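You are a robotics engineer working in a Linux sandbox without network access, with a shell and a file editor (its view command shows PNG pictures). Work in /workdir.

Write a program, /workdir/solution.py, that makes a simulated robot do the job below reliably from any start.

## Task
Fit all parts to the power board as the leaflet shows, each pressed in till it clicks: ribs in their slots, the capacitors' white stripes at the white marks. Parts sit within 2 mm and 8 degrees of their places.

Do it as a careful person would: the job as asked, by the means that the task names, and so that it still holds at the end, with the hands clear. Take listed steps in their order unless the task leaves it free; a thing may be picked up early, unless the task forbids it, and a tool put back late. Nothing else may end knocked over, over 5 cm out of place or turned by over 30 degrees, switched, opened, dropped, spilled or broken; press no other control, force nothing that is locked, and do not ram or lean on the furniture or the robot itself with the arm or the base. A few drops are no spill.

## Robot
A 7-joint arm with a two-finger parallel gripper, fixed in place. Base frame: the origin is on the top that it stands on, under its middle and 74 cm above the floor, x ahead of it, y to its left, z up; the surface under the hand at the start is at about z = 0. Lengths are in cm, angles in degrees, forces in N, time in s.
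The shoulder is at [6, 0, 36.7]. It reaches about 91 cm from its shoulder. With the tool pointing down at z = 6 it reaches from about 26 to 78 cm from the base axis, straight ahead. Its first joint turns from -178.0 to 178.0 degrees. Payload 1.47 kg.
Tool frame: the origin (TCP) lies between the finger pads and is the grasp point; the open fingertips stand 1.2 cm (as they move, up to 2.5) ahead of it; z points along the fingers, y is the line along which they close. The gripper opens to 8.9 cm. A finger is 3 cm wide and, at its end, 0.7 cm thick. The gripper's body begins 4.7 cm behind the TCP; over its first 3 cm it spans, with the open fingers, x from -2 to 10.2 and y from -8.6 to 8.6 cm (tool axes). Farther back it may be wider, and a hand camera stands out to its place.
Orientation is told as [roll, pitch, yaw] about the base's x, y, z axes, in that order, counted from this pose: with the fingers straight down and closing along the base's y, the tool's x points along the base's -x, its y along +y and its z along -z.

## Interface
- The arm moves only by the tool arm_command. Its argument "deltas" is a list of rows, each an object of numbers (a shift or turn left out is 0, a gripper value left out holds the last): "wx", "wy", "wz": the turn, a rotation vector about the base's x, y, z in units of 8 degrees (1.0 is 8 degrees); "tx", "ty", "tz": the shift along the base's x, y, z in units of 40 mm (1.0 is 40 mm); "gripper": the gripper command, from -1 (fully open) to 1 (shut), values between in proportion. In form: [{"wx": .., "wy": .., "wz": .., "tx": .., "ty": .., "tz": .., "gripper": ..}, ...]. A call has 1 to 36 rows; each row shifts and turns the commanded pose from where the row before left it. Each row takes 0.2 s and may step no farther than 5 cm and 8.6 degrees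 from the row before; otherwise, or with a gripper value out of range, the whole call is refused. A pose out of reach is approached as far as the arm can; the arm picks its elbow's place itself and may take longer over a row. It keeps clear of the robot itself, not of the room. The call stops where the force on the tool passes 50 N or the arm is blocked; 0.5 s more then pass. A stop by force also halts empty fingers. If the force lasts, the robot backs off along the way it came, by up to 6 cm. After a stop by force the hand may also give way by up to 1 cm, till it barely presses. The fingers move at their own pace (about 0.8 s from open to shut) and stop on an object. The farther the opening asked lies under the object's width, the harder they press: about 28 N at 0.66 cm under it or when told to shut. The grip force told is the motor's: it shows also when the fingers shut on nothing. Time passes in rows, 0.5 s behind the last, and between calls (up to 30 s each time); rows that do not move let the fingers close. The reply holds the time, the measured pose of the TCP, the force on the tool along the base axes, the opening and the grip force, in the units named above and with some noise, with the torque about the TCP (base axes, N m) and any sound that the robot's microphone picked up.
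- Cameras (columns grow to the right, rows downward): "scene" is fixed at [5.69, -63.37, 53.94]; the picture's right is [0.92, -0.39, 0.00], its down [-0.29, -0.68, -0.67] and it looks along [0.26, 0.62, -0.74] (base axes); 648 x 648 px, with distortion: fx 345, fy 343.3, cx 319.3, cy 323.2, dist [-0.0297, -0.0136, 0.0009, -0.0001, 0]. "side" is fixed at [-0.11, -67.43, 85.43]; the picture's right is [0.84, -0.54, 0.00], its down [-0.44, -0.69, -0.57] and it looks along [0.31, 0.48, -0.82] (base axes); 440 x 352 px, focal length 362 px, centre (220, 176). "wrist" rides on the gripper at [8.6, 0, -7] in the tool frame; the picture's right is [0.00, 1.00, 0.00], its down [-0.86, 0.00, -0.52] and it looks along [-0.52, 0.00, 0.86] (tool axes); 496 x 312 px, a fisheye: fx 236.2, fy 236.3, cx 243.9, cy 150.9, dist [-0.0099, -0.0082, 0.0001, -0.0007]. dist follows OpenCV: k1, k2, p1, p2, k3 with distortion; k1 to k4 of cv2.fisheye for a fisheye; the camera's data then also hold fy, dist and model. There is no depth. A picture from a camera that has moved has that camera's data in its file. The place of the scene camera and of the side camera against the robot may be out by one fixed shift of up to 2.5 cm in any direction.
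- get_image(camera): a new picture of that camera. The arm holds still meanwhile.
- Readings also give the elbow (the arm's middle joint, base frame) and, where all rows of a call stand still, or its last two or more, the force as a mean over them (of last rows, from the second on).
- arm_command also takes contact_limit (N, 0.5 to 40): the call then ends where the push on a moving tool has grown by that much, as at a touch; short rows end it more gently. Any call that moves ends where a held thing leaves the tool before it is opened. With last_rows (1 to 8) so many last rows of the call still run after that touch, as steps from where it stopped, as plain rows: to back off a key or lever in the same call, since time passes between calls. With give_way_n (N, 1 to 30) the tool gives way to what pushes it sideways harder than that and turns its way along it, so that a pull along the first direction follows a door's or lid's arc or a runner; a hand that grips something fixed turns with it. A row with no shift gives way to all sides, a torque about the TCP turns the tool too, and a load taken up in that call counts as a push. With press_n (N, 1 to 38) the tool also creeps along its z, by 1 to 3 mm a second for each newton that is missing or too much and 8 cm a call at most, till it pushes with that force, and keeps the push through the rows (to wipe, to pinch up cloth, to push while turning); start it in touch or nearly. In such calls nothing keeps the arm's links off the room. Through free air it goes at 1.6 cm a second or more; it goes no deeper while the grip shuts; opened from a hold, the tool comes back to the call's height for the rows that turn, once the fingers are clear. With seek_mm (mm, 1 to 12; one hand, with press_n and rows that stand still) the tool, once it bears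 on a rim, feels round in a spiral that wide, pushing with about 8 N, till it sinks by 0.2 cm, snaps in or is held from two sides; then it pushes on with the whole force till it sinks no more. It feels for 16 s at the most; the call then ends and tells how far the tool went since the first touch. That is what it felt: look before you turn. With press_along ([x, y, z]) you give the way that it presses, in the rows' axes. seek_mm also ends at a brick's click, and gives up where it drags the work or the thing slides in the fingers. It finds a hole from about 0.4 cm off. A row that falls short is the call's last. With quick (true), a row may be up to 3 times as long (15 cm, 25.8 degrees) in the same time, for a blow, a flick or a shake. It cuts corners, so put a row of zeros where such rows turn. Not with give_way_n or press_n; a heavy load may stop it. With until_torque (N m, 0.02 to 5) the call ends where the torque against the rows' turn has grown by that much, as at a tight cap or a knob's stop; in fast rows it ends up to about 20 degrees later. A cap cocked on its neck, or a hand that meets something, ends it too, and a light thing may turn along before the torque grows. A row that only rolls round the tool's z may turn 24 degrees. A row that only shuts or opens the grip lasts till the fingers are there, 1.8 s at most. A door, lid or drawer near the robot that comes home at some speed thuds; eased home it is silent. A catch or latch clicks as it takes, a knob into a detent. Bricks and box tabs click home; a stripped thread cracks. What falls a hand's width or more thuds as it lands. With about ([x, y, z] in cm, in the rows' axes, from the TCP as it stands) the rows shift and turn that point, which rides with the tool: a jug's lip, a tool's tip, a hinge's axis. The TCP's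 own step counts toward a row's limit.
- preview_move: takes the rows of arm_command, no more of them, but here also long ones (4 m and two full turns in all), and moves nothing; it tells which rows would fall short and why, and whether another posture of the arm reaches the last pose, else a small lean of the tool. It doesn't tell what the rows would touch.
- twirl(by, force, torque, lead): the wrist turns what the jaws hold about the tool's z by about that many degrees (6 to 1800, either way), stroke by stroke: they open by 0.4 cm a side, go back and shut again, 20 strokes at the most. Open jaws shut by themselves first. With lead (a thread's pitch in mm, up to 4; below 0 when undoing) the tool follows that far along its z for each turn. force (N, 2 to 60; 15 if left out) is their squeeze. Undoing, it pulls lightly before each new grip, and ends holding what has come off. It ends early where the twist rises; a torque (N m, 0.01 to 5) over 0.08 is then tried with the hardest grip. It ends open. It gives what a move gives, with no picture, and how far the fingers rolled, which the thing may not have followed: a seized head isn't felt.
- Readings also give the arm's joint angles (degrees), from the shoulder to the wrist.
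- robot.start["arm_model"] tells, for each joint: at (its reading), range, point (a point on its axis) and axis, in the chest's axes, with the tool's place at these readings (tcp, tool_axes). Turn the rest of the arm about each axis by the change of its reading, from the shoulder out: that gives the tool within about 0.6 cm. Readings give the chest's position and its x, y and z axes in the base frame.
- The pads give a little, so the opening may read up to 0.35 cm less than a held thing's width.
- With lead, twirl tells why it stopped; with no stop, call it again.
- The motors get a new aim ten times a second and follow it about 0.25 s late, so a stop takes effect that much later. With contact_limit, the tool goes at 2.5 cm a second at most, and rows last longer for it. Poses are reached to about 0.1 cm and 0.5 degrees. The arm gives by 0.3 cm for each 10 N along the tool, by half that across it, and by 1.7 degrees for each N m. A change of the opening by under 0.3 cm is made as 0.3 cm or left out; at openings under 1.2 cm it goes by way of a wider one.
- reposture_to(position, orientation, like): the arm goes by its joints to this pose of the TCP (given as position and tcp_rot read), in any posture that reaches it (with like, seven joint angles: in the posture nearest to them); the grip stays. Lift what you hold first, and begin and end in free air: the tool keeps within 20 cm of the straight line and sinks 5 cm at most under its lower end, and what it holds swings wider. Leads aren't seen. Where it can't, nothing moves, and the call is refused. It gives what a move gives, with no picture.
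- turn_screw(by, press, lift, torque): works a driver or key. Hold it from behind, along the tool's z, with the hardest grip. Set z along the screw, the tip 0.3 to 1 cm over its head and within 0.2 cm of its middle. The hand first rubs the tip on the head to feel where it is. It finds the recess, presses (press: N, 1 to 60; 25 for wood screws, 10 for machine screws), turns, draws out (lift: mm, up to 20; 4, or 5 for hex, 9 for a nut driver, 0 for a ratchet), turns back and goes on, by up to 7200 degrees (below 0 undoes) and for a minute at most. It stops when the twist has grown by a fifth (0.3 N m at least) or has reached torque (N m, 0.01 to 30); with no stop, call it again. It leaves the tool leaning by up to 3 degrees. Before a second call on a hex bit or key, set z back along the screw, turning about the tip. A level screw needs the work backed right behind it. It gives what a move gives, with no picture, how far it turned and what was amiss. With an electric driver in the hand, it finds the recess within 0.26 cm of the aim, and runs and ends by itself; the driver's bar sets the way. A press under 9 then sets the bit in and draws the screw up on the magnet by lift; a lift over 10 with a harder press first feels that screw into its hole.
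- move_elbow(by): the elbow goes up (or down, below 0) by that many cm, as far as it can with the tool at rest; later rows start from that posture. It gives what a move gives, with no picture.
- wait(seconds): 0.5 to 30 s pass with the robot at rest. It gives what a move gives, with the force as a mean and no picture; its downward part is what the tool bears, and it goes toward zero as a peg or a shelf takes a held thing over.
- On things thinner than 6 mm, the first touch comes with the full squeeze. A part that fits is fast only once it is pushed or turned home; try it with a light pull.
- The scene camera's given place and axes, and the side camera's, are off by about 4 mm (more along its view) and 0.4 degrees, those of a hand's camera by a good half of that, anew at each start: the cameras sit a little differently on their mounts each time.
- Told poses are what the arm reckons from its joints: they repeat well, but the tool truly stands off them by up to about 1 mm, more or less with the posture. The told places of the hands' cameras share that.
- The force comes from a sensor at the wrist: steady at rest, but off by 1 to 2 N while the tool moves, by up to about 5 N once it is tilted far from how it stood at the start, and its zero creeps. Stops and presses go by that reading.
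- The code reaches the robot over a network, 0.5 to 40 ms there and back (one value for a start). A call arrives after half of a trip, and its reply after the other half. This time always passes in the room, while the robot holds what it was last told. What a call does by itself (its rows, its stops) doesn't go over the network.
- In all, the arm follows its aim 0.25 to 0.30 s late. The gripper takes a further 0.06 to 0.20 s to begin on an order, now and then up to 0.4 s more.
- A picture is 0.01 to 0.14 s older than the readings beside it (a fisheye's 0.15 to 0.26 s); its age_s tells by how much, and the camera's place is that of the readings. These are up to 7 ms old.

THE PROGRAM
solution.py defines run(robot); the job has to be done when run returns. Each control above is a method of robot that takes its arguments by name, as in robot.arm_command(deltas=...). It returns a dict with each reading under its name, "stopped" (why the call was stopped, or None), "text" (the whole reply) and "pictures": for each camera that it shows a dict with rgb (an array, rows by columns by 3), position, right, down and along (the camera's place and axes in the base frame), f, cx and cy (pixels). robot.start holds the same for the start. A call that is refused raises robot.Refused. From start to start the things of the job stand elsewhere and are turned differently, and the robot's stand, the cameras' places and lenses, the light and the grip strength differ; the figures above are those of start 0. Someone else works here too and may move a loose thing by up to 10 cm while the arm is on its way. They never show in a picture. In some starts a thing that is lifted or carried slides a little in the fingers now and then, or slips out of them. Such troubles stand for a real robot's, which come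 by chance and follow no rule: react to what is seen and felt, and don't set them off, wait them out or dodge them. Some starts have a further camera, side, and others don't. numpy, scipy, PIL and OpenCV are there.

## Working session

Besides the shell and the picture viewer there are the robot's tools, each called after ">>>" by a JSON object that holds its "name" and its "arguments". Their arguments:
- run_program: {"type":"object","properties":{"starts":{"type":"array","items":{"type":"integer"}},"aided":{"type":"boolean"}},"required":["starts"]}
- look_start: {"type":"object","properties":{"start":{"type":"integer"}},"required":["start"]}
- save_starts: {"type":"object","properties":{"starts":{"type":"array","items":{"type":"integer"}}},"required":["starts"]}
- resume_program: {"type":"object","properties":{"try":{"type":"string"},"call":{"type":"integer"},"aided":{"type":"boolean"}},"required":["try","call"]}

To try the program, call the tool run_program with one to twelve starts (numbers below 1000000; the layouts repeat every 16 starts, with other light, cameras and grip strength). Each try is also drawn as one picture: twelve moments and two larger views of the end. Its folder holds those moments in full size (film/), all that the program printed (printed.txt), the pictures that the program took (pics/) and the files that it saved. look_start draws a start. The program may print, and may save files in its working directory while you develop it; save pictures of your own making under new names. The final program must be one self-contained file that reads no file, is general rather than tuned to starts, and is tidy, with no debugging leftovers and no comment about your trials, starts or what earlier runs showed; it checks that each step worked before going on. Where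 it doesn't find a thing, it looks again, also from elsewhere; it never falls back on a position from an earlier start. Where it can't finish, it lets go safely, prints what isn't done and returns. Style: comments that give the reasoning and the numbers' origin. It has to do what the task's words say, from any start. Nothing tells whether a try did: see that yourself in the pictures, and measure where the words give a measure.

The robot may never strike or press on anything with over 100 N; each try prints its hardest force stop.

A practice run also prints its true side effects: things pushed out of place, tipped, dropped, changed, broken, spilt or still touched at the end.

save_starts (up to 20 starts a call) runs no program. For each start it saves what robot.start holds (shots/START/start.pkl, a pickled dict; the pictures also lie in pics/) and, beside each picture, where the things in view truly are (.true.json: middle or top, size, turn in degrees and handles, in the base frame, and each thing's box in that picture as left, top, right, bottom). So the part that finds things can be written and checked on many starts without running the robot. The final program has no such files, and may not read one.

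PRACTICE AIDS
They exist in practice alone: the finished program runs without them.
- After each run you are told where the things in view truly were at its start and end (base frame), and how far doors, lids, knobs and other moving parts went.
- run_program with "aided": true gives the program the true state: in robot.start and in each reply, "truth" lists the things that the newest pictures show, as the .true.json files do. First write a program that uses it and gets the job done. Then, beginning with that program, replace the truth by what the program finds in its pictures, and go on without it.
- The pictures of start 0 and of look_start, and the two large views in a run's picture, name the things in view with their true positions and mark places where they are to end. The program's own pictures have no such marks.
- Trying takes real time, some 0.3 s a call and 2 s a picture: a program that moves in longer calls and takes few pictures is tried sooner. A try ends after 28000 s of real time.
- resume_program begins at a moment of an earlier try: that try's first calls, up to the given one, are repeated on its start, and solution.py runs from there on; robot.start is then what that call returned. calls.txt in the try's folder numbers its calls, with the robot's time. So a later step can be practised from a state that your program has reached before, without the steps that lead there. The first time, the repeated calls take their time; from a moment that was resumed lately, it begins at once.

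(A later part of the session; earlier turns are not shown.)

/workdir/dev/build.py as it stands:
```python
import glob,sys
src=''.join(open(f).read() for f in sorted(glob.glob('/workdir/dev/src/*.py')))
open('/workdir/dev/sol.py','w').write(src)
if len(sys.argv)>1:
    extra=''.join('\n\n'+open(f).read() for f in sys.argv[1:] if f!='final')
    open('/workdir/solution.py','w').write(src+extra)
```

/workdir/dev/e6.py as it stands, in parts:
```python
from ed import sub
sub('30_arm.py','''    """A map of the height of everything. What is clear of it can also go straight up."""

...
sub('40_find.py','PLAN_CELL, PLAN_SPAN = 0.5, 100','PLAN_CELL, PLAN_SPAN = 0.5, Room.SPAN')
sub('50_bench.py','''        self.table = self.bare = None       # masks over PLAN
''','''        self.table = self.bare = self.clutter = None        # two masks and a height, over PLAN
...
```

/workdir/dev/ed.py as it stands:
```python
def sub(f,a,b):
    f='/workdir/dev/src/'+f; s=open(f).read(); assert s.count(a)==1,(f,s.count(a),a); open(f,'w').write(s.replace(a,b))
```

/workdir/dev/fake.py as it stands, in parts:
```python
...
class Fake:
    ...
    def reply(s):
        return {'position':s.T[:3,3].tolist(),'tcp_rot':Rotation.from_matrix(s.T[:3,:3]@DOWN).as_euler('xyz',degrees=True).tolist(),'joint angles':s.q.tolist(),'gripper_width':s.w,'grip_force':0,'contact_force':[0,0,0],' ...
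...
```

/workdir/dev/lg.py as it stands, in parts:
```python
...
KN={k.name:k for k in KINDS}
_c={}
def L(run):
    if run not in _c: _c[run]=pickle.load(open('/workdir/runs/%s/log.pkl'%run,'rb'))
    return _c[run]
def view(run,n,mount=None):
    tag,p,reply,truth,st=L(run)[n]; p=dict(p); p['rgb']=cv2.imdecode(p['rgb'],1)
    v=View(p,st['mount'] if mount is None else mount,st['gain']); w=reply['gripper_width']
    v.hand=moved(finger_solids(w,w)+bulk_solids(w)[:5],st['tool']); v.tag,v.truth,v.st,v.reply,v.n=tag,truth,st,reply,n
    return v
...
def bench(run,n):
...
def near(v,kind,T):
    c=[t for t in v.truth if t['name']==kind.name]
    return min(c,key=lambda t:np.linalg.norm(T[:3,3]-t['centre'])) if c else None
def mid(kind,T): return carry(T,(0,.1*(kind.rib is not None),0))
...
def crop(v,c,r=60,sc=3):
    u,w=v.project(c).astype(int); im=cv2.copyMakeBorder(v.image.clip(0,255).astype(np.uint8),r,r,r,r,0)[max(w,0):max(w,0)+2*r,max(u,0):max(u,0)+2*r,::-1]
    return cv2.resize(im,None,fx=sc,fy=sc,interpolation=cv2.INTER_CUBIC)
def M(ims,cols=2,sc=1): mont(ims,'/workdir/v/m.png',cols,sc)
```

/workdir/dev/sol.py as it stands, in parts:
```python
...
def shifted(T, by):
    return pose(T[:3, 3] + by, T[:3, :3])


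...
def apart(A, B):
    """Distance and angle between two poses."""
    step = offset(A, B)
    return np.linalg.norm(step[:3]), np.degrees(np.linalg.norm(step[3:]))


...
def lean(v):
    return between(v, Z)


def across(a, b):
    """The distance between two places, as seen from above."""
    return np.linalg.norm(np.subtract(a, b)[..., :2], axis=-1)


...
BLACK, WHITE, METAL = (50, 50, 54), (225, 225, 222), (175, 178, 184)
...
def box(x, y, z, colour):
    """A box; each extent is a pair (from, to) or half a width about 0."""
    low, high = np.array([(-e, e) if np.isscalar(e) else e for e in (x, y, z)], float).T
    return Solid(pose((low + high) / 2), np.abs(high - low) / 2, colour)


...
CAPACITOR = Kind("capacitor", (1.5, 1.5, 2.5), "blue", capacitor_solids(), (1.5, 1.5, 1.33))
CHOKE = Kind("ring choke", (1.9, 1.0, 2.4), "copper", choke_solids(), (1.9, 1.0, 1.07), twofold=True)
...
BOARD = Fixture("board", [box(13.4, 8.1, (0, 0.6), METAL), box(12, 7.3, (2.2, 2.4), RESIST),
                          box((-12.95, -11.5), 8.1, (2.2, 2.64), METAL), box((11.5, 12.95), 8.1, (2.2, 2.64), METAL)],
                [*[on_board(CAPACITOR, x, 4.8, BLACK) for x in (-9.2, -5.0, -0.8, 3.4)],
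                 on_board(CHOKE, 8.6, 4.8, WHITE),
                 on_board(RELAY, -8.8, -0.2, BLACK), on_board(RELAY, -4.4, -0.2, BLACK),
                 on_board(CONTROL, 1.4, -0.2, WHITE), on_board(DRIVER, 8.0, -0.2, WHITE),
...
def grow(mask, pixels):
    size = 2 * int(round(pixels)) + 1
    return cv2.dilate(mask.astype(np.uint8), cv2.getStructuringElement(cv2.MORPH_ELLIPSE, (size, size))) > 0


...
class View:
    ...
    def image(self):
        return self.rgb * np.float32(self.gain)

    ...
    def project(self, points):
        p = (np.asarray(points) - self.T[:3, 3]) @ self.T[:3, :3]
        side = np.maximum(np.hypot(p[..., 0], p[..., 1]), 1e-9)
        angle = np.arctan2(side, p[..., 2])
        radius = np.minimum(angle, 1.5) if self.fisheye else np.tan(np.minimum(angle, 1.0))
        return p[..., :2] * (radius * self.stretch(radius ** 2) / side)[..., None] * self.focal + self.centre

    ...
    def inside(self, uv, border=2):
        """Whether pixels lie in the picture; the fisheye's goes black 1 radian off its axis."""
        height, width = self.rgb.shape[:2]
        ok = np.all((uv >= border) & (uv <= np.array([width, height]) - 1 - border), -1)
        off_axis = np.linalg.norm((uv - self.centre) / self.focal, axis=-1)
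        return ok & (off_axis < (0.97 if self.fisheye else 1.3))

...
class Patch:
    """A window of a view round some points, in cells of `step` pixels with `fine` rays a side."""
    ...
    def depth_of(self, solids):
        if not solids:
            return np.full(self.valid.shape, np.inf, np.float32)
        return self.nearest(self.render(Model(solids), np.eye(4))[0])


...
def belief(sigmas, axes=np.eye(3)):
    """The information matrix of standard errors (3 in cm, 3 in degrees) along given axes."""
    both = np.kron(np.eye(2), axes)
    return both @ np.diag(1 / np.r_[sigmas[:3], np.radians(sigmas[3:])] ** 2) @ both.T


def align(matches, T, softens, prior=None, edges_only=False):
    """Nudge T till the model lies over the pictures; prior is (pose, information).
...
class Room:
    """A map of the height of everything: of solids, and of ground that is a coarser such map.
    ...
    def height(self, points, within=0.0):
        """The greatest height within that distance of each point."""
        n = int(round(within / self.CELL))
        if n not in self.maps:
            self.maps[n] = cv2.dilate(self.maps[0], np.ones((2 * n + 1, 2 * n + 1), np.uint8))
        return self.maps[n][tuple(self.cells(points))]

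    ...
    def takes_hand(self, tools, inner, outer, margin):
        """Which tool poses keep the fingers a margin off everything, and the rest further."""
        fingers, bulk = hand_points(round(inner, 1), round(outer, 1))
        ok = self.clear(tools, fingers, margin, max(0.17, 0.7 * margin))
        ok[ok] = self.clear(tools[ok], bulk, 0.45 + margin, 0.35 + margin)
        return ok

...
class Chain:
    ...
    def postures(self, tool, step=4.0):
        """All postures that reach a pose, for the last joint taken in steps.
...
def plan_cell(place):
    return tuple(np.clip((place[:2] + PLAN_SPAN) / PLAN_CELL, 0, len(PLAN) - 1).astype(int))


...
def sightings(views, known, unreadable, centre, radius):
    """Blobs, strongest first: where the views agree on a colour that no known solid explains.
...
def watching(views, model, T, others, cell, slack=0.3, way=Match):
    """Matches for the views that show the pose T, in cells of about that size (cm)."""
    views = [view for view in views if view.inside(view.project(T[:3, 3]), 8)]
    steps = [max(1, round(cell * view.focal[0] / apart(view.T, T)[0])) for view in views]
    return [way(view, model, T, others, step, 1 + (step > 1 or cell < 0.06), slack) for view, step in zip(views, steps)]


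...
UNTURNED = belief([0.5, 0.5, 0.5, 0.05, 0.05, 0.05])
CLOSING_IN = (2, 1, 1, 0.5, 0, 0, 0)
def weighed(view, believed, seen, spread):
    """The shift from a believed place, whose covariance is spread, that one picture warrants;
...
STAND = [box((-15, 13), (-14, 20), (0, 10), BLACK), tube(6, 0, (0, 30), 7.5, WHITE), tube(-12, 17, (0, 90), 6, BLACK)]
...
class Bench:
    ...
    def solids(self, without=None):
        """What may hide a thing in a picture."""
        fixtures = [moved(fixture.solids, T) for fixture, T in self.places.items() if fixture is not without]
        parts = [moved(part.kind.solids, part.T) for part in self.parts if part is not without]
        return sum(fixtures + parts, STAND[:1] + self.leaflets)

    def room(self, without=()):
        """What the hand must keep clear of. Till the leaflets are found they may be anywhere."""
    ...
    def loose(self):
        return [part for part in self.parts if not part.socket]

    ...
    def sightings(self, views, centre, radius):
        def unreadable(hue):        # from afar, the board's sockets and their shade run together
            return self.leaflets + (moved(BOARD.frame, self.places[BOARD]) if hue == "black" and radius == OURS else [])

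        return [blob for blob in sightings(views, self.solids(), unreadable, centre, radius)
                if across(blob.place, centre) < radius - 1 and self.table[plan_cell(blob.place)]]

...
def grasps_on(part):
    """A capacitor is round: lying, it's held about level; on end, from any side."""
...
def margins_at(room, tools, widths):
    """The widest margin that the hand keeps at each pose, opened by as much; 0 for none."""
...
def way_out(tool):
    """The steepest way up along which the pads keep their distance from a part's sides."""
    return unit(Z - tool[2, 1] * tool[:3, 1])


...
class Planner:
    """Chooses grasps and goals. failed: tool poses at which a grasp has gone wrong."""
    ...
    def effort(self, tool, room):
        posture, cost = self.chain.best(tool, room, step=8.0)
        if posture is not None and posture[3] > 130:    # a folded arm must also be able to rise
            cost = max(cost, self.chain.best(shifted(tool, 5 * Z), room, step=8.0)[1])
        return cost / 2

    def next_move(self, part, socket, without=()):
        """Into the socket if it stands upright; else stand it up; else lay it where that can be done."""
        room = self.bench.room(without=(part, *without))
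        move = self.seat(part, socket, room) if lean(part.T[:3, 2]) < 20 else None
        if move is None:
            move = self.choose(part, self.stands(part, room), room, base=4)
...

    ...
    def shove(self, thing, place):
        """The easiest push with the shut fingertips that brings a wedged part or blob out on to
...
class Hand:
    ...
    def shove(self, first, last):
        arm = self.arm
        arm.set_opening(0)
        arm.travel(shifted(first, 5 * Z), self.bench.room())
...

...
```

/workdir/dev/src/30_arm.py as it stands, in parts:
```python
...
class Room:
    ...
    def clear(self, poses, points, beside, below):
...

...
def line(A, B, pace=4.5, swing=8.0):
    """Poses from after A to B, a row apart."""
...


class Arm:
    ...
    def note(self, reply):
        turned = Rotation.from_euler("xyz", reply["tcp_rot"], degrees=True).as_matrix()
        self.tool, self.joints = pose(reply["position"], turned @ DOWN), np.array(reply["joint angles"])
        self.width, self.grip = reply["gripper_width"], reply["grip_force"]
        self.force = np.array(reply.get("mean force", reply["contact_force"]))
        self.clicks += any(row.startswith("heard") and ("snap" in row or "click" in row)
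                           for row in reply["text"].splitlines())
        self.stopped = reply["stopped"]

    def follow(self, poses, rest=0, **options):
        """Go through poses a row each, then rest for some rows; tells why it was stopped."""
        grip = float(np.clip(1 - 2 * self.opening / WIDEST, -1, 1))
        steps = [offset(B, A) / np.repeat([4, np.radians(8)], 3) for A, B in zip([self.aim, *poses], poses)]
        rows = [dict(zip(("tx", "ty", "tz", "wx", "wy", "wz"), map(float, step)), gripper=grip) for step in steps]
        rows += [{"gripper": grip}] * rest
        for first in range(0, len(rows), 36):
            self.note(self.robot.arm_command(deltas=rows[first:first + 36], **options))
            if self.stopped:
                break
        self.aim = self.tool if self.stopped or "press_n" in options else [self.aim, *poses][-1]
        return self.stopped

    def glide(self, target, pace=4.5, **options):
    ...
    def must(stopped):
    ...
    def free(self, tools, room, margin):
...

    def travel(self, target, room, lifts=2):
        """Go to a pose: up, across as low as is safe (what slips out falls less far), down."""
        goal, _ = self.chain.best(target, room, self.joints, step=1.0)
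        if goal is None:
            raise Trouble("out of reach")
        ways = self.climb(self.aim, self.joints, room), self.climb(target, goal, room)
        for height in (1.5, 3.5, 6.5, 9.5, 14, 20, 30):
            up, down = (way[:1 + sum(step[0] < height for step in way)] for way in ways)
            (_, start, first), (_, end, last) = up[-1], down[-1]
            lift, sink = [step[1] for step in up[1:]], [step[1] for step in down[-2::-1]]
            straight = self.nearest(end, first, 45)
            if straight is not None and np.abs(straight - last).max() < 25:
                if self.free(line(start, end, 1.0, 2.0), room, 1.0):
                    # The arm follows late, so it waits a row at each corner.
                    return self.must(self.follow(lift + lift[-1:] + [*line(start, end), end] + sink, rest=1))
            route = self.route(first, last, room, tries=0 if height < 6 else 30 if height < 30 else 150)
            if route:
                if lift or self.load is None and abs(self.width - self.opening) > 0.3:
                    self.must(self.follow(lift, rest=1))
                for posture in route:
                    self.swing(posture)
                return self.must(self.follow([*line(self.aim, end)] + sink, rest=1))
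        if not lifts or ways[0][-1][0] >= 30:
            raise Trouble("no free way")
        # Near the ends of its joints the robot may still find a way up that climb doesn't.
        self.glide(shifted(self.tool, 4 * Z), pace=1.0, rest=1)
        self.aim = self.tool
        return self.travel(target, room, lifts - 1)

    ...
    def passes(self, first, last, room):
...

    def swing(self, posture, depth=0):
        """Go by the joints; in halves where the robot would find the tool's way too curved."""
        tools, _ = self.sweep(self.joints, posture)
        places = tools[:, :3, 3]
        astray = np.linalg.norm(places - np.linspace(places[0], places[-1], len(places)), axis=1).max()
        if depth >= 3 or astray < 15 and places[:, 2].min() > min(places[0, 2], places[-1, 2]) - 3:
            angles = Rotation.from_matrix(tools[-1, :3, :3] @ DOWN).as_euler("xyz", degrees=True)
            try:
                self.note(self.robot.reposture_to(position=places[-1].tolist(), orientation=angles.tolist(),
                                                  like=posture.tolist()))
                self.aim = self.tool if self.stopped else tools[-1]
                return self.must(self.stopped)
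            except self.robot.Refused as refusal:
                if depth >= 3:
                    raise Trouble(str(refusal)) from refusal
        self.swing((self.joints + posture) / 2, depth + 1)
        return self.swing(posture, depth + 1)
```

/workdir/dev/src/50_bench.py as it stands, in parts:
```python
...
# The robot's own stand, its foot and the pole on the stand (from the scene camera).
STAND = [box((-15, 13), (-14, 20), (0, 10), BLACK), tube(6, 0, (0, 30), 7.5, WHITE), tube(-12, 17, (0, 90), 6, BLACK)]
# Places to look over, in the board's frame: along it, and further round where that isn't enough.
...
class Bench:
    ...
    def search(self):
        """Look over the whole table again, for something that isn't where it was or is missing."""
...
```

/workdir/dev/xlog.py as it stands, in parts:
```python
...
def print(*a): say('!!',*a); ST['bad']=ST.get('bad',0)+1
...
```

View /workdir/v/m.png

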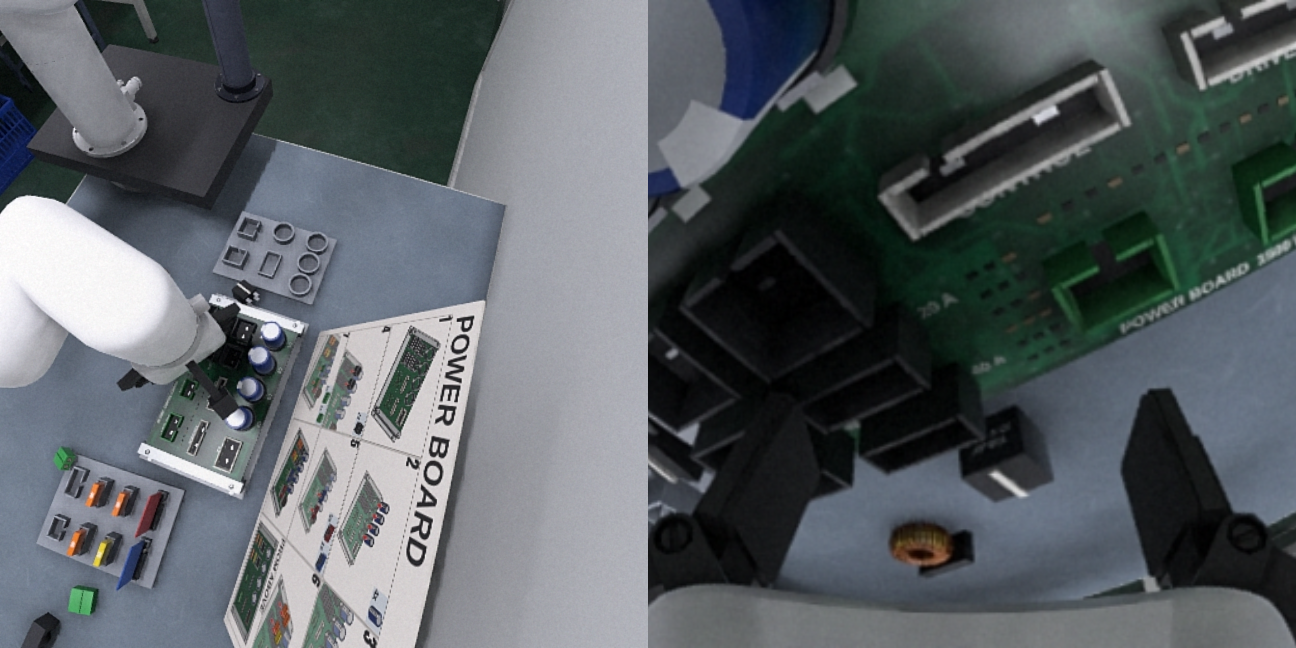

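```bash
cd /workdir/dev; cat > e1.py <<'E'
from ed import sub
sub('30_arm.py','''        self.stopped = reply["stopped"]
''','''        self.stopped, self.short = reply["stopped"], "out of reach" in reply["text"]
''')
sub('30_arm.py','''            if self.stopped:
                break
        self.aim = self.tool if self.stopped or "press_n" in options else [self.aim, *poses][-1]
        return self.stopped
''','''            due = [self.aim, *poses[:first + 36]][-1]
            if self.short and not self.stopped and np.any(np.greater(apart(self.tool, due), (0.3, 1.5))):
                self.stopped = "the arm falls short"
            if self.stopped:
                break
        self.aim = self.tool if self.stopped or "press_n" in options else due
        return self.stopped
''')
sub('30_arm.py','''                for posture in route:
                    self.swing(posture)
                return self.must(self.follow([*line(self.aim, end)] + sink, rest=1))
''','''                if all(self.swing(posture, room) for posture in route):
                    return self.must(self.follow([*line(self.aim, end)] + sink, rest=1))
                if lifts:
                    return self.travel(target, room, lifts - 1)
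                break
''')
sub('30_arm.py','def travel(self, target, room, lifts=2):','def travel(self, target, room, lifts=4):')
sub('30_arm.py','''    def swing(self, posture, depth=0):
        """Go by the joints; in halves where the robot would find the tool's way too curved."""
''','''    def swing(self, posture, room, depth=0):
        """Go by the joints; in halves where the robot would find the tool's way too curved. The arm
        picks its elbow's place itself, so the way is checked anew; tells whether it was still free."""
        if not self.passes(self.joints, posture, room):
            return False
''')
sub('30_arm.py','''                return self.must(self.stopped)
            except self.robot.Refused as refusal:''','''                self.must(self.stopped)
                return True
            except self.robot.Refused as refusal:''')
sub('30_arm.py','''        self.swing((self.joints + posture) / 2, depth + 1)
        return self.swing(posture, depth + 1)''','''        return self.swing((self.joints + posture) / 2, room, depth + 1) and self.swing(posture, room, depth + 1)''')
sub('50_bench.py','box((-15, 13), (-14, 20), (0, 10), BLACK)','box((-15, 14.3), (-13.4, 22), (0, 10.5), BLACK)')
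E
python3 e1.py; python3 build.py; cat > t80.py <<'E'
from lg import *
import lg,glob,re,collections
for run in ['017_start%d'%s for s in (17,19,22,25,26,28,29,31)]:
    l=L(run); print(run,[(n,re.search('out of reach.*',e[2]['text'])[0][45:150]) for n,e in enumerate(l) if 'out of reach' in e[2].get('text','')][:4]); lg._c.clear()
E
python3 t80.py
```

```text
017_start17 []
017_start19 []
017_start22 []
017_start25 []
017_start26 []
017_start28 []
017_start29 [(216, "n: row 3 (row 3: the arm would meet the robot's body; short by 1.2 cm and 0.0 degrees)"), (220, "n: row 3 (row 3: the arm would meet the robot's body; short by 1.0 cm and 0.0 degrees)"), (224, "n: row 3 (row 3: the arm would meet the robot's body; short by 1.2 cm and 0.0 degrees)"), (228, "n: row 3 (row 3: the arm would meet the robot's body; short by 1.1 cm and 0.0 degrees)")]
017_start31 []
```

```bash
cd /workdir/dev; cat > t81.py <<'E'
from lg import *
run='017_start19'; b=bench(run,59); P=Planner(b); part=[p for p in b.loose() if p.kind is CAPACITOR][0]
print(part.T.round(2),[s.T[:3,3] for s in b.leaflets]); room=b.room(without=[part])
G,w,c=grasps_on(part); tools=part.T@G; ln=lean(-tools[:,:3,2]); ok=(ln<70)&(np.abs(tools[:,2,1])<.65)
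for name,rm in (('room',room),('noleaf',Room(STAND+b.wall))):
    m=margins_at(rm,tools[ok],w[ok]); print(name,ok.sum(),(m>0).sum())
    seen={}
    for T,ww,mm in zip(tools[ok][m>0],w[ok][m>0],m[m>0]):
        k=(ww,*np.round(T[:3,2],1),round(T[0,0],1))
        if k not in seen: seen[k]=(round(P.effort(T,rm),1),len(b.arm.chain.postures(T)))
    print(len(seen),[(np.array(k).tolist(),v) for k,v in seen.items() if v[1]][:12])
print(room.height(part.T[:3,3]+np.array([[x,y,0] for x in(-6,-3,0,3,6) for y in (-9,-6,-3,0,3,6)])).reshape(5,6).round())
print(P.shove(part,part.T[:3,3]))
E
python3 t81.py; grep -E "TAKE|!!|SHOVE" ../runs/015_start3/log.txt | cut -c1-140 | head -12; sed -n '/^LEAFLET/,/^$/p' src/40_find.py
```

```text
[[ 0.02  0.19 -0.98 50.11]
 [ 0.11  0.98  0.19 67.51]
 [ 0.99 -0.12  0.    1.45]
 [ 0.    0.    0.    1.  ]] [array([55.205, 41.36 , 13.187]), array([64.526, 41.344, 13.25 ])]
room 6324 709
70 []
noleaf 6324 1379
129 [([4.6, 0.2, 0.9, -0.5, 0.1], (np.float64(0.3), 44)), ([5.0, 0.2, 0.9, -0.5, 0.1], (np.float64(0.3), 37)), ([4.6, 0.1, 0.7, -0.7, -0.1], (np.float64(0.3), 23)), ([4.6, 0.1, 0.7, -0.7, 0.1], (np.float64(0.1), 26)), ([5.0, 0.1, 0.7, -0.7, 0.1], (np.float64(0.1), 23)), ([4.6, 0.1, 0.5, -0.9, -0.2], (np.float64(0.5), 11)), ([4.6, 0.1, 0.5, -0.9, 0.2], (np.float64(0.2), 13)), ([5.0, 0.1, 0.5, -0.9, -0.2], (np.float64(1.4), 4)), ([5.0, 0.1, 0.5, -0.9, 0.2], (np.float64(1.1), 4)), ([2.9, 0.3, 0.3, -0.9, 0.9], (np.float64(0.3), 12)), ([2.9, 0.3, 0.3, -0.9, -0.9], (np.float64(0.3), 12)), ([2.9, 0.5, 0.2, -0.8, 0.8], (np.float64(0.3), 14))]
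[[ 0.  0.  0.  0.  0.  0.]
 [ 8.  0.  0.  0.  0.  0.]
 [ 4.  3.  0.  0.  0.  0.]
 [ 9.  9.  0.  0.  0.  0.]
 [15. 15.  0.  0.  0.  0.]]
None
 109 TAKE capacitor at [20. 66.  3.] cost 0.9 w 2.9 mg 0.60 lean 0->0 board FINAL
 210 !! capacitor: it doesn't go down there
 238 TAKE capacitor at [19. 65.  3.] cost 5.4 w 2.9 mg 0.60 lean 31->0 ring nests up
 294 TAKE capacitor at [29. 61.  3.] cost 0.9 w 2.9 mg 0.60 lean 0->0 board FINAL
 347 TAKE capacitor at [40. 63.  2.] cost 10.7 w 2.9 mg 0.60 lean 20->20 table[12. 46.] lying
 386 TAKE capacitor at [12. 46.  2.] cost 7.7 w 2.9 mg 0.60 lean 60->30 ring nests up
 386 !! capacitor: no free way
 400 TAKE capacitor at [12. 46.  2.] cost 7.7 w 2.9 mg 0.60 lean 60->30 ring nests up
 400 !! capacitor: no free way
 413 TAKE capacitor at [12. 46.  2.] cost 7.7 w 2.9 mg 0.60 lean 60->30 ring nests up
 413 !! capacitor: no free way
 427 TAKE capacitor at [12. 46.  2.] cost 7.7 w 2.9 mg 0.60 lean 60->30 ring nests up
LEAFLET_FACE = pose(rotation=turn(X, 63.2))
LEAFLET = [box(21, (0, 29.7), (-0.3, 0), WHITE).placed(LEAFLET_FACE), box(21, (13, 19.3), (0, 26.5), WHITE)]
```

```bash
cd /workdir/dev; cat >> t81.py <<'E'
print([(x.hue,x.place.round(0).tolist(),round(float(x.strength),2)) for x in b.blobs if x.real and across(x.place,part.T[:3,3])<22])
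b.blobs=[]; m=P.next_move(part,BOARD.sockets[3]); print(m and (m.cost,m.width,m.margin,(part.T@m.G).round(2)))
E
python3 t81.py | tail -6
```

```text
None
[('copper', [44.0, 51.0, 2.0], 0.66), ('blue', [47.0, 58.0, 6.0], 0.15)]
(np.float64(11.478693784409138), np.float64(2.9), np.float64(0.4), array([[-0.82,  0.18,  0.55, 47.77],
       [ 0.33,  0.92,  0.2 , 67.05],
       [-0.47,  0.34, -0.81,  3.93],
       [ 0.  ,  0.  ,  0.  ,  1.  ]]))
```

```bash
cd /workdir/dev; cat > t82.py <<'E'
from lg import *
run='017_start26'; b=bench(run,82); P=Planner(b); part=[p for p in b.loose() if p.kind is CHOKE][0]
print(part.T.round(2)); print([(x.hue,x.place.round(0).tolist(),round(float(x.strength),2)) for x in b.blobs if x.real and across(x.place,part.T[:3,3])<16])
b.blobs=[]; room=b.room(without=[part]); G,w,c=grasps_on(part); tools=part.T@G; ln=lean(-tools[:,:3,2]); ok=(ln<70)&(np.abs(tools[:,2,1])<.65)
m=margins_at(room,tools[ok],w[ok]); print(ok.sum(),(m>0).sum(),np.unique(w),np.unique(w[ok]))
for mg in (0,.05):
    print(mg,[ (ww,room.takes_hand(tools[ok&(w==ww)],ww,ww+.3+2*mg,mg).sum()) for ww in np.unique(w[ok])])
c0=part.T[:3,3]; g=c0+np.stack(np.meshgrid(np.arange(-8,8,.025),np.arange(-8,8,.025),0,indexing='ij'),-1)[:,:,0]
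h=room.height(g); h2=b.room().height(g); im=np.dstack([h*40,h*40,h2*40]).clip(0,255).astype(np.uint8)
v=view(run,74); M([im,cv2.resize(crop(v,c0,70,4),(640,640))],2)
print(P.shove(part,c0))
E
python3 t82.py;  grep -E "TAKE ring|!! ring|SHOVE|EXAMINE.*ring" ../runs/015_start10/log.txt | cut -c1-140 | head -5
```

```text
[[ 0.91 -0.    0.42 58.57]
 [ 0.41 -0.12 -0.9  20.69]
 [ 0.05  0.99 -0.11  1.62]
 [ 0.    0.    0.    1.  ]]
[('black', [73.0, 25.0, 2.0], 0.46), ('black', [46.0, 24.0, 2.0], 0.58)]
1404 0 [1.4 2.  3.4 3.8 4.3 4.7] [3.4 3.8 4.3 4.7]
0 [(np.float64(3.4), np.int64(0)), (np.float64(3.8), np.int64(2)), (np.float64(4.3), np.int64(0)), (np.float64(4.7), np.int64(0))]
0.05 [(np.float64(3.4), np.int64(0)), (np.float64(3.8), np.int64(1)), (np.float64(4.3), np.int64(0)), (np.float64(4.7), np.int64(0))]
None
```

View /workdir/v/m.png

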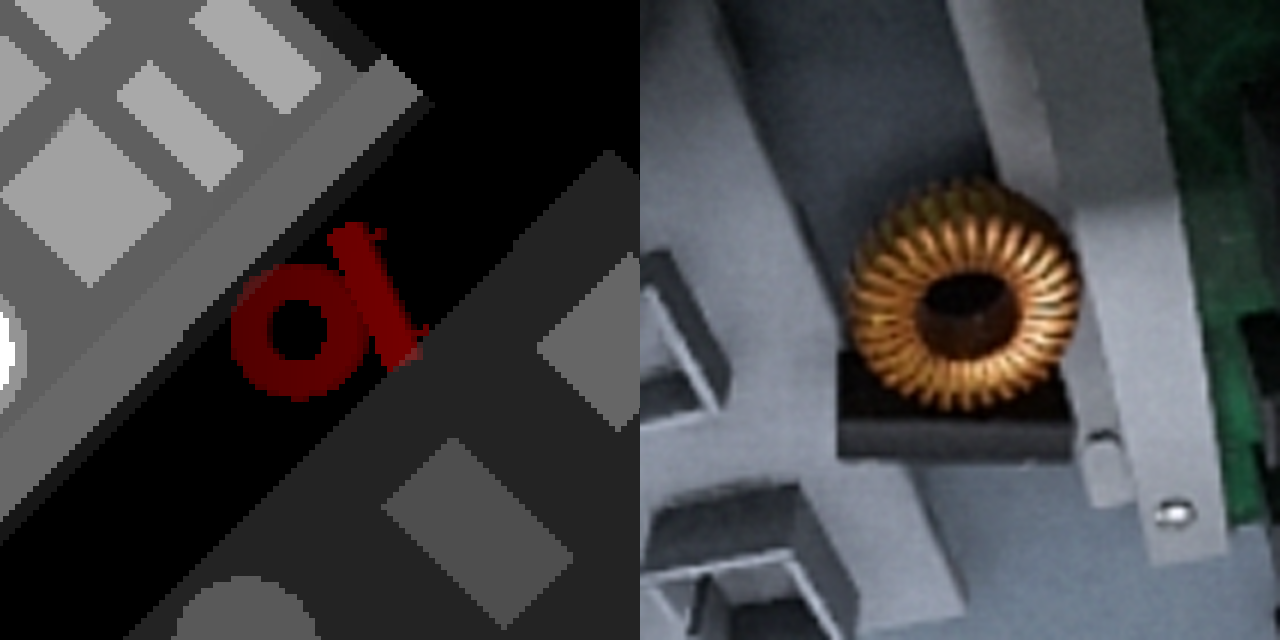

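```bash
cd /workdir/runs; grep -H "slipped" 01[2-7]_*/log.txt | cut -c1-80; grep -H "SLID$" 01[5-7]_*/log.txt | awk '{print $1}' | cut -d/ -f1 | uniq -c | tr '\n' ' '; echo; for f in 01[5-7]_*/log.txt; do awk -v f=$f '/TAKE/{k=$3" "$4; s=0} /hold.*SLID$/{if(!s)print f,k,$4,$6,$8,$10,$14,$16,$17,$18,$19,$20,$21,$22,$23; s=1}' $f; done | sed 's#/log.txt##' | cut -c1-130
```

```text
      6 016_start27       4 017_start17       2 017_start25       1 017_start28       4 017_start29       2 017_start31 
016_start27 capacitor at sh e aside tip d 1.52 0. ] ERR[-0.06 -0.01 0. ] tilt
016_start27 relay at sh e aside tip d 0.35 0. ] ERR[-0.12 -0.16 0.08] tilt 0/0
016_start27 relay at sh e aside tip d 0.24 0. ] ERR[0.03 0.09 0.05] tilt 0/2
017_start17 control card sh e aside tip d 0.01 0.63 -0. ] ERR[-0.05 -0.11 -0.64] tilt
017_start17 driver card sh e aside tip d 1.08 0. ] ERR[ 0.06 0.05 -1.08] tilt
017_start25 ring choke sh e aside tip d 0.55 -0. ] ERR[ 0.01 -0.14 -0.6 ]
017_start28 long terminal sh e aside tip d 0.25 0. ] ERR[-0.08 0.04 0. ] tilt
017_start29 capacitor at sh e aside tip d 0.07 0.37 -0. ] ERR[-0.07 -0.04 -0.28] tilt
017_start29 control card sh e aside tip d 0.02 0.81 -0. ] ERR[ 0.08 -0.03 -0.8
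017_start31 control card sh e aside tip d 1.11 0. ] ERR[ 0.33 0.03 -1.1 ]
```

```bash
cd /workdir/dev; grep -h '!!' ../runs/01[4-7]_*/log.txt | sed -E 's/^ *[0-9]+ !! //; s/[0-9.]+/N/g' | cut -c1-75 | sort | uniq -c | sort -rn | grep -i -E "left|slip|held" | head; cat t60.py | head -40
```

```text
      4 capacitor: stopped in row N: the held thing left the tool; the commanded po
      1 relay: stopped in row N: the held thing left the tool; the commanded pose i
      1 driver card: stopped in row N: the held thing left the tool; the commanded 
from lg import *
import lg,sys
# replay check_hold and check_socket on logged pictures
rows=[]
for s in map(int,sys.argv[1:]):
    run='015_start%d'%s; Lg=L(run); first=False
    for n,e in enumerate(Lg):
        st=e[4]
        if not st['held']: continue
        if 'approach' not in e[0]: first=True; continue
        if not first: continue
        first=False
        v=view(run,n); k=KN[st['held']]; b=bench(run,n); h=Hand(b); h.part=Part(k,pose(),True); h.width=b.arm.width; h.doubt=0; h.set_hold(st['hold'])
        t=near(v,k,st['tool']@st['hold'])
        if t is None: continue
        e0=mid(k,st['tool']@h.hold)-t['centre']; f,tp,aside=h.check_hold(v); e1=mid(k,st['tool']@h.hold)-t['centre']
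        T=st['tool']@h.hold; so=''
        g=b.nest_at(T[:3,3],[k])
        if g: 
            G,fit=h.check_socket(v,g); so='socket %s %.2f'%((G-g.T)[:2,3].round(2),fit.edges); d=np.hypot(*(G-g.T)[:2,3])
        rows.append((np.hypot(*e0[:2]),np.hypot(*e1[:2]),abs(e1[2])))
        if h.doubt or np.hypot(*e1[:2])>.3 or abs(e1[2])>.3 or g and d>.3: print(s,n,k.name[:8],'before',e0.round(2),'after',e1.round(2),'aside %.2f sh %.2f'%(aside,f.share),h.doubt,so)
    lg._c.clear()
print(len(rows),np.percentile(rows,[50,90,100],axis=0).round(2))
```

```bash
cd /workdir/dev; cat > t83.py <<'E'
from lg import *
import lg,sys
from multiprocessing import Pool
cv2.setNumThreads(1)
def one(run):
    Lg=L(run); first=False; out=[]
    for n,e in enumerate(Lg):
        st=e[4]
        if not st['held']: first=True; continue
        if 'approach' not in e[0] or not first: continue
        first=False
        v=view(run,n); k=KN[st['held']]; b=bench(run,n); tool=st['tool']; T=tool@st['hold']; up=way_out(tool)
        t=near(v,k,T)
        if t is None: continue
        true=(mid(k,T)-t['centre'])@up
        ms=watching([v],k,T,b.solids(),.05,2.4)
        fits=[align(ms,shifted(T,-s*up),CLOSING_IN,(shifted(T,-s*up),UNTURNED)) for s in (0,.7,1.4,2.1)]
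        f=min(fits,key=lambda f:f.left+.5*np.sum(np.cross(up,(f.T-T)[:3,3])**2))
        axes=tool[:3,:3]; g=axes@np.diag([.12,.02,.12])**2@axes.T
        _,aside=weighed(v,T[:3,3],f.T[:3,3],g); slide=-weighed(v,T[:3,3],f.T[:3,3],3*g+np.outer(up,up))[0]@up
        if aside>.28 and slide>.25 or true>.3:
            pinned=align(ms,T,CLOSING_IN,(T,belief([.2,.2,.005,.05,.05,.05])))
            out.append(dict(run=run,n=n,txt='%s %d %s true %.2f est %.2f aside %.2f | best sh %.2f e %.2f left %.2f | pinned sh %.2f e %.2f left %.2f d %s'%(run[1:],n,k.name[:7],true,slide,aside,f.share,f.edges,f.left,pinned.share,pinned.edges,pinned.left,((pinned.T-T)[:3,3]@axes).round(2))))
    lg._c.clear(); return out
if __name__=='__main__':
    R=sum(Pool(2).map(one,sys.argv[1:],1),[]); pickle.dump(R,open('/tmp/slid.pkl','wb'))
    for o in R: print(o['txt'])
E
OMP_NUM_THREADS=1 python3 t83.py $(cd ../runs; ls -d 015_* 016_* 017_*)
```

```text
15_start0 28 capacit true 0.31 est -0.02 aside 0.22 | best sh 0.30 e 0.87 left 3.15 | pinned sh 0.30 e 0.87 left 3.15 d [ 0.01 -0.23 -0.03]
15_start0 42 capacit true 0.31 est -0.01 aside 0.13 | best sh 0.37 e 0.90 left 3.32 | pinned sh 0.37 e 0.90 left 3.35 d [-0.08 -0.12  0.06]
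15_start0 95 relay true 0.37 est -0.02 aside 0.29 | best sh 0.15 e 0.89 left 0.82 | pinned sh 0.18 e 0.85 left 0.95 d [-0.06 -0.29  0.03]
15_start2 29 capacit true 2.21 est 1.92 aside 1.32 | best sh 0.38 e 0.50 left 5.47 | pinned sh 1.06 e 0.19 left 9.20 d [-0.49  0.06  0.01]
15_start2 114 relay true 0.58 est 0.45 aside 0.45 | best sh 0.19 e 0.90 left 1.37 | pinned sh 0.42 e 0.61 left 2.40 d [ 0.94 -0.03 -0.53]
15_start2 176 long te true 0.30 est 0.21 aside 0.14 | best sh 0.22 e 0.72 left 0.67 | pinned sh 0.26 e 0.70 left 0.74 d [ 0.06 -0.11  0.  ]
15_start3 21 capacit true 1.12 est 1.16 aside 0.82 | best sh 0.31 e 0.71 left 4.02 | pinned sh 0.89 e 0.21 left 7.83 d [ 0.19 -0.22  0.  ]
16_start27 20 capacit true 1.52 est 1.52 aside 1.07 | best sh 0.28 e 0.71 left 3.55 | pinned sh 0.91 e 0.20 left 7.22 d [-0.5   0.04  0.01]
16_start27 81 relay true 0.52 est 0.45 aside 0.45 | best sh 0.10 e 0.95 left 1.51 | pinned sh 0.73 e 0.33 left 5.43 d [-0.17  0.08  0.21]
16_start27 94 relay true 0.37 est 0.33 aside 0.33 | best sh 0.11 e 0.96 left 1.47 | pinned sh 0.51 e 0.41 left 4.20 d [-0.05  0.06  0.09]
17_start17 154 control true -0.01 est 0.63 aside 0.41 | best sh 0.37 e 0.85 left 1.12 | pinned sh 0.40 e 0.83 left 1.15 d [ 0.02 -0.06  0.  ]
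17_start17 157 driver  true 0.00 est 1.08 aside 0.59 | best sh 0.46 e 0.85 left 1.50 | pinned sh 0.51 e 0.79 left 1.53 d [-0.19 -0.02  0.  ]
17_start22 48 capacit true 0.39 est 0.27 aside 0.10 | best sh 0.28 e 0.75 left 3.61 | pinned sh 0.33 e 0.69 left 4.04 d [-0.07 -0.01 -0.1 ]
17_start25 79 ring ch true -0.05 est 0.55 aside 0.35 | best sh 0.59 e 0.39 left 3.30 | pinned sh 0.63 e 0.41 left 3.34 d [ 0.07 -0.15  0.  ]
17_start28 134 long te true 0.29 est 0.29 aside 0.30 | best sh 0.13 e 0.84 left 1.45 | pinned sh 0.21 e 0.56 left 1.82 d [ 0.65  0.12 -0.37]
17_start29 42 capacit true 0.31 est 0.17 aside 0.18 | best sh 0.33 e 0.83 left 2.82 | pinned sh 0.46 e 0.58 left 3.64 d [ 0.11  0.13 -0.04]
17_start29 75 capacit true 0.32 est 0.31 aside 0.27 | best sh 0.29 e 0.78 left 2.52 | pinned sh 0.46 e 0.52 left 3.46 d [ 0.59 -0.13 -0.33]
17_start29 176 control true 0.00 est 0.81 aside 0.53 | best sh 0.40 e 0.83 left 1.03 | pinned sh 0.47 e 0.69 left 1.06 d [-0.05 -0.11  0.  ]
17_start31 116 control true 0.01 est 1.11 aside 0.79 | best sh 0.55 e 0.91 left 1.17 | pinned sh 0.51 e 0.83 left 1.10 d [-0.25  0.07  0.  ]
```

```bash
cd /workdir/runs; grep -h -E "^ *[0-9]+   seek" 01[4-7]_*/log.txt | sed -E 's/.*\] ?//' | sort | uniq -c; grep -h -B2 -A2 -E "^ *[0-9]+   seek" 017_start{17,25,28,31}/log.txt 016*/log.txt | grep -v -E "hold|socket" | cut -c1-100 | head -30; grep -rh -i -o -E ".{60}two sides.{80}" 00*/printed.txt 00*/*.txt 2>/dev/null | head -3
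```

```text
     29 
     30  it sank and bears again, or
     19  it sank and bears again, or is held from two sides; the c
1358   touch f [-0. -0.  1.] off [0.06 0.01 0.68] 
1360   press f [-1.  1. 14.] off [0.08 0.   0.66] 
1369   seek 3 f [-0.  0.  9.] off [-0.13 -0.01  0.39]  it sank and bears again, or
1373     heard: snap
1374   bear  13@0.56 15@0.22 0@0.22 side N 2 drift 0.09 rot 0.7
--
 772   touch f [-0. -0.  1.] off [-0.02  0.04  0.88] 
 774   press f [-1. -2. 11.] off [0.04 0.1  0.86] 
 786   seek 3 f [ 0. -0.  8.] off [-0.33 -0.03  0.52]  it sank and bears again, or
 792     heard: snap
 794   bear  6@0.68 14@0.67 20@0.67 22@0.21 -1@0.21 side N 3 drift 0.09 rot 0.7
--
 612   press f [-2. -1. 11.] off [0.1  0.15 0.66] 
 621     heard: snap
 621   seek 3 f [-1. -1.  8.] off [-0.26  0.   -0.03]  it sank and bears again, or
 622   let go at [47.55 38.9   4.76] f [-0.  0.  0.]
 626 SOCKET 5 relay real 663
--
 549   touch f [ 0. -0.  1.] off [ 0.04 -0.08  1.01] 
 551   press f [-0.  1.  5.] off [ 0.01 -0.08  0.89] 
 568   seek 2 f [-1. -0.  5.] off [-0.04 -0.02  0.51] 
 569   let go at [ 38.9  -32.24   5.44] f [-0. -1.  1.]
 591   stripe #71 turned 0.2 ERR[0.03 0.06 0.01] tilt 1/1 yaw -1
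--
1158   touch f [-1.  0.  1.] off [0.   0.01 0.73] 
1160   press f [-1.  1. 12.] off [0.   0.   0.72] 
1174   seek 3 f [0. 0. 8.] off [-0.31 -0.06  0.36]  it sank and bears again, or
1179     heard: snap
1180   bear  11@0.50 16@0.28 21@0.12 3@0.12 side N 4 drift 0.04 rot 0.7
--
```

```bash
cd /workdir/dev; cat > t84.py <<'E'
from lg import *
run='017_start22'; b=bench(run,67); c=np.array([66.1,-50.9,1.5]); ims=[]
print([s.T[:3,3].round(1) for s in b.leaflets],b.table[plan_cell(c)])
vs=[view(run,n) for n in range(59,68)]
for v in vs:
    if v.inside(v.project(c),0):
        w=Patch(v); lf=np.isfinite(w.depth_of(b.leaflets)); im=v.image.clip(0,255).astype(np.uint8)[...,::-1].copy()
        im[grow(lf,1)&~lf]=(0,0,255); cv2.circle(im,tuple(v.project(c).astype(int)),14,(0,255,0),1); ims.append(im); print(v.n,v.T[:3,3].round())
print([(x.hue,x.place.round(0).tolist(),round(float(x.strength),2)) for x in sightings(vs,b.solids(),lambda h:b.leaflets,b.places[BOARD][:3,3],55) if x.hue=='blue'])
M(ims[:6],3,1)
E
python3 t84.py
```

```text
[array([ 49.9, -55. ,  13.2]), array([ 49.8, -64.4,  13.2]), array([-30.2, -52.8,  13.2]), array([-30.4, -62.1,  13.2])] 1
59 [ 54. -30.  43.]
66 [ 61. -11.  42.]
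67 [ 52. -34.  43.]
[('blue', [52.0, 15.0, 5.0], 0.3), ('blue', [64.0, 20.0, 6.0], 0.07), ('blue', [41.0, 19.0, 5.0], 0.06)]
```

View /workdir/v/m.png

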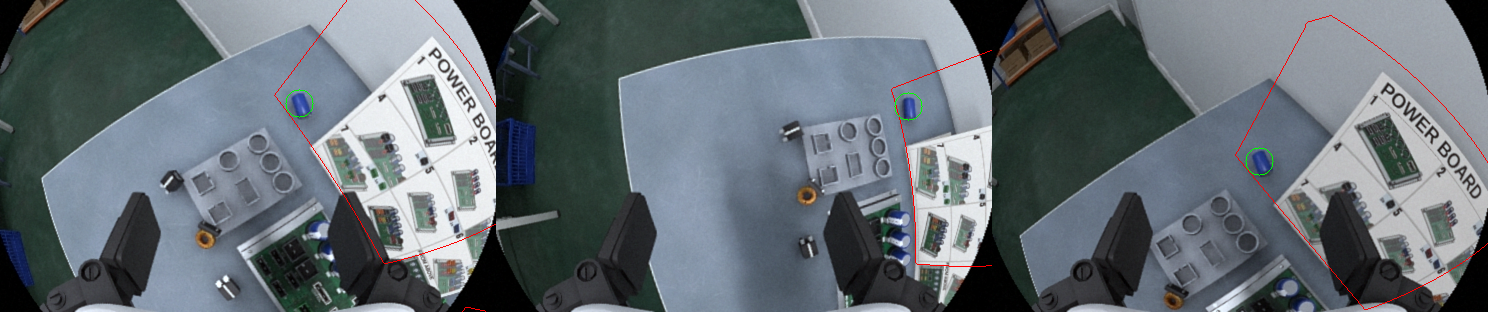

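```bash
cd /workdir/dev; sed -n '1,146p' src/40_find.py
```

```text
# ------------------------------------------------------------------ finding fixtures

PLAN_CELL, PLAN_SPAN = 0.5, Room.SPAN
PLAN = np.stack(np.meshgrid(*[np.arange(-PLAN_SPAN, PLAN_SPAN, PLAN_CELL)] * 2, [0.0], indexing="ij"), -1)[:, :, 0]


def plan_cell(place):
    return tuple(np.clip((place[:2] + PLAN_SPAN) / PLAN_CELL, 0, len(PLAN) - 1).astype(int))


def plan_view(views, height):
    """The plane at a height as the views show it from above, and where any shows it."""
    points = PLAN + height * Z
    total, weights = 0, 1e-30
    for view in views:
        uv = view.project(points).astype(np.float32)
        seen = view.sample(view.open_sight(), points, False)
        away = view.T[:3, 3] - points
        weight = seen * (unit(away)[..., 2] * view.focal[0] / np.linalg.norm(away, axis=-1)) ** 8
        total = total + weight[..., None] * cv2.remap(blur(view.image, 0.8), uv, None, cv2.INTER_LINEAR)
        weights = weights + weight
    seen = weights > 1e-6
    plan = (total / weights[..., None]).astype(np.float32)
    plan[~seen] = plan[seen].mean(0)
    return plan, seen


def table_gain(views, board):
    """The factors that bring the table's colour, the commonest round the board, to TABLE."""
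    plan, seen = plan_view(views, 0)
    x, y, _ = np.moveaxis(carry(inverse(board), PLAN), -1, 0)
    colours = plan[seen & (np.abs(x) < 40) & (y > -25) & (y < 10) & ((np.abs(x) > 15) | (y < -10))]
    colour = np.median(colours, 0)
    for within in (0.2, 0.1, 0.06):
        ratio = np.log((colours + 1) / colour)
        alike = (np.ptp(ratio, axis=1) < within) & (np.abs(ratio.mean(1)) < 0.4)     # in light or shade
        colour = np.median(colours[alike], 0) if alike.any() else colour
    return views[0].gain * TABLE / colour


def top_view(model, radius):
    """A model's colours from above, on the table, and where it or a rim round it lies."""
    n = int(radius / PLAN_CELL)
    x, y = np.mgrid[-3 * n - 1:3 * n + 2, -3 * n - 1:3 * n + 2] * PLAN_CELL / 3
    drop, colours = np.full(x.shape, np.inf), np.tile(np.float32(TABLE), x.shape + (1,))
    for solid in model.solids:
        t, _ = solid.hit((x, y, 100.0), np.float32(-Z).reshape(3, 1, 1))
        colours[t < drop], drop = solid.colour, np.minimum(t, drop)
    return cv2.resize(colours, (2 * n + 1,) * 2, interpolation=cv2.INTER_AREA), grow(np.isfinite(drop)[1::3, 1::3], 3)


def best_places(model, plan, allowed, count):
    """The poses at which the model's top view is most like the plan view, with their likeness."""
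    colours, region = top_view(model, 19)
    n, (i, j) = len(region) // 2, np.nonzero(allowed)
    window = np.s_[max(i.min() - n, 0):i.max() + n, max(j.min() - n, 0):j.max() + n]
    pattern, image = shade_and_hue(colours), shade_and_hue(plan[window])
    image = np.clip(image, pattern.min((0, 1)), pattern.max((0, 1)))    # or bright parts would rule
    pattern, found = (pattern - pattern[region].mean(0)) * region[..., None], []
    for yaw in range(0, 360, 4):
        spin = cv2.getRotationMatrix2D((n, n), yaw, 1)
        turned, mask = (cv2.warpAffine(np.float32(a), spin, region.shape) for a in (pattern, region))
        cross = sum(cv2.filter2D(image[..., c], -1, turned[..., c]) for c in range(3))
        spread = cv2.filter2D(np.sum(image ** 2, -1), -1, mask)
        spread -= np.sum(cv2.filter2D(image, -1, mask) ** 2, -1) / mask.sum()
        # A faint likeness counts for less: the picture should vary about as much as the pattern.
        likeness = 2 * cross / (spread + np.sum(turned ** 2)) * allowed[window]
        at = np.unravel_index(likeness.argmax(), likeness.shape)
        found.append((likeness[at], pose(PLAN[window][at], yaw=yaw)))
    places = []
    for likeness, T in sorted(found, key=lambda f: -f[0]):
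        if all(apart(T, other)[0] > 6 or apart(T, other)[1] > 40 for _, other in places):
            places.append((likeness, T))
    return places[:count]


def shade_and_hue(image):
    """Fine detail of brightness, and colour: what glare and shade change least."""
    r, g, b = np.moveaxis(np.log(image + 20), -1, 0)
    return np.dstack([g - 0.8 * blur(g, 4), 2 * (g - r), 2 * (b - g)])


FLAT = belief([100, 100, 0.02, 0.05, 0.05, 1000])       # what stands on the table


def fit_fixture(fixture, views, T, others=(), rounds=8):
    """Align a fixture; gives its fit and how well the details agree (a correlation)."""
    matches = [Match(view, fixture, T, others, step=1 + (apart(view.T, T)[0] < 28), slack=1) for view in views]
    fit = align(matches, T, np.linspace(1, 0, rounds), (T, FLAT), edges_only=True)
    details = [m.details(fit.T, 2.3 if fixture is BOARD else 0.6) for m in matches]
    a, b = np.hstack([[model[inner].ravel(), picture[inner].ravel()] for model, picture, inner in details])
    return fit, a @ b / np.sqrt((a @ a + 1) * (b @ b + 1))


def find_fixture(fixture, views, allowed, others=()):
    """Where the views show a fixture best: its pose, likeness and agreement."""
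    plan, seen = plan_view(views, fixture.sockets[0].floor[2, 3] + 0.4)
    found = [(None, 0, 0)]
    for likeness, T in best_places(fixture, plan, allowed & seen, 3) if np.any(allowed & seen) else ():
        nearest = sorted((v for v in views if v.inside(v.project(T[:3, 3]))), key=lambda v: apart(v.T, T)[0])
        for way in (T, T @ pose(yaw=180)):
            fit, agreement = fit_fixture(fixture, nearest[:2] or views, way, others)
            found.append((levelled(fit.T), likeness, agreement))
    return max(found, key=lambda f: f[1] + f[2])


# A leaflet is an A3 card that leans back by 27 degrees on a fold. Its origin is the middle
# of its lower edge, with y to the back.
LEAFLET_FACE = pose(rotation=turn(X, 63.2))
LEAFLET = [box(21, (0, 29.7), (-0.3, 0), WHITE).placed(LEAFLET_FACE), box(21, (13, 19.3), (0, 26.5), WHITE)]


def find_leaflets(views, board):
    """The leaflets behind the board: white margins, with the table before and beside them."""
    along, up = np.linspace(-20, 20, 11), (1.5, 4, 6.5)
    inner = [(x, 0.9, 0) for x in along] + [(x, y, 0) for x in (-20.2, 20.2) for y in up]
    outer = [(x, -0.9, 0) for x in along] + [(x, y, 0) for x in (-21.9, 21.9) for y in up]
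    points = carry(LEAFLET_FACE, inner + outer)
    whites = []
    for view in views:
        r, g, b = np.moveaxis(view.image, -1, 0)
        white = blur(np.clip((r - 155) / 25, 0, 1) * (r > 0.92 * b) * (r < 1.3 * b), 1.0)
        whites.append(np.where(view.open_sight(), white, np.nan))

    def scores(places):
        poses = np.tile(board, (len(places), 1, 1))
        poses[:, :3, 3] = carry(board, places * [1, 1, 0])
        poses[:, :3, :3] = board[:3, :3] @ turns(Z, places[:, 2])
        placed, total, count = carry_all(poses, points), 0, 0.5
        for view, white in zip(views, whites):
            contrast = np.subtract(*np.split(view.sample(white, placed), 2, axis=1))
            total, count = total + np.nan_to_num(contrast), count + np.isfinite(contrast)
        return poses, np.mean(total / count, 1)

    def grid(*ranges):
        return np.stack(np.meshgrid(*ranges), -1).reshape(-1, 3)

    places = grid(np.arange(-14, 85, 2.0), np.arange(6, 28, 1.0), np.arange(-24, 25, 4.0))
    rough, found = scores(places)[1], []
    for _ in range(2):
        poses, fine = scores(places[rough.argmax()] + grid(*np.outer((4, 1.2, 4), np.linspace(-1, 1, 11))))
        found.append((poses[fine.argmax()], fine.max()))
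        rough[np.abs(places[:, 0] - places[rough.argmax(), 0]) < 42] = -1
    return found
```

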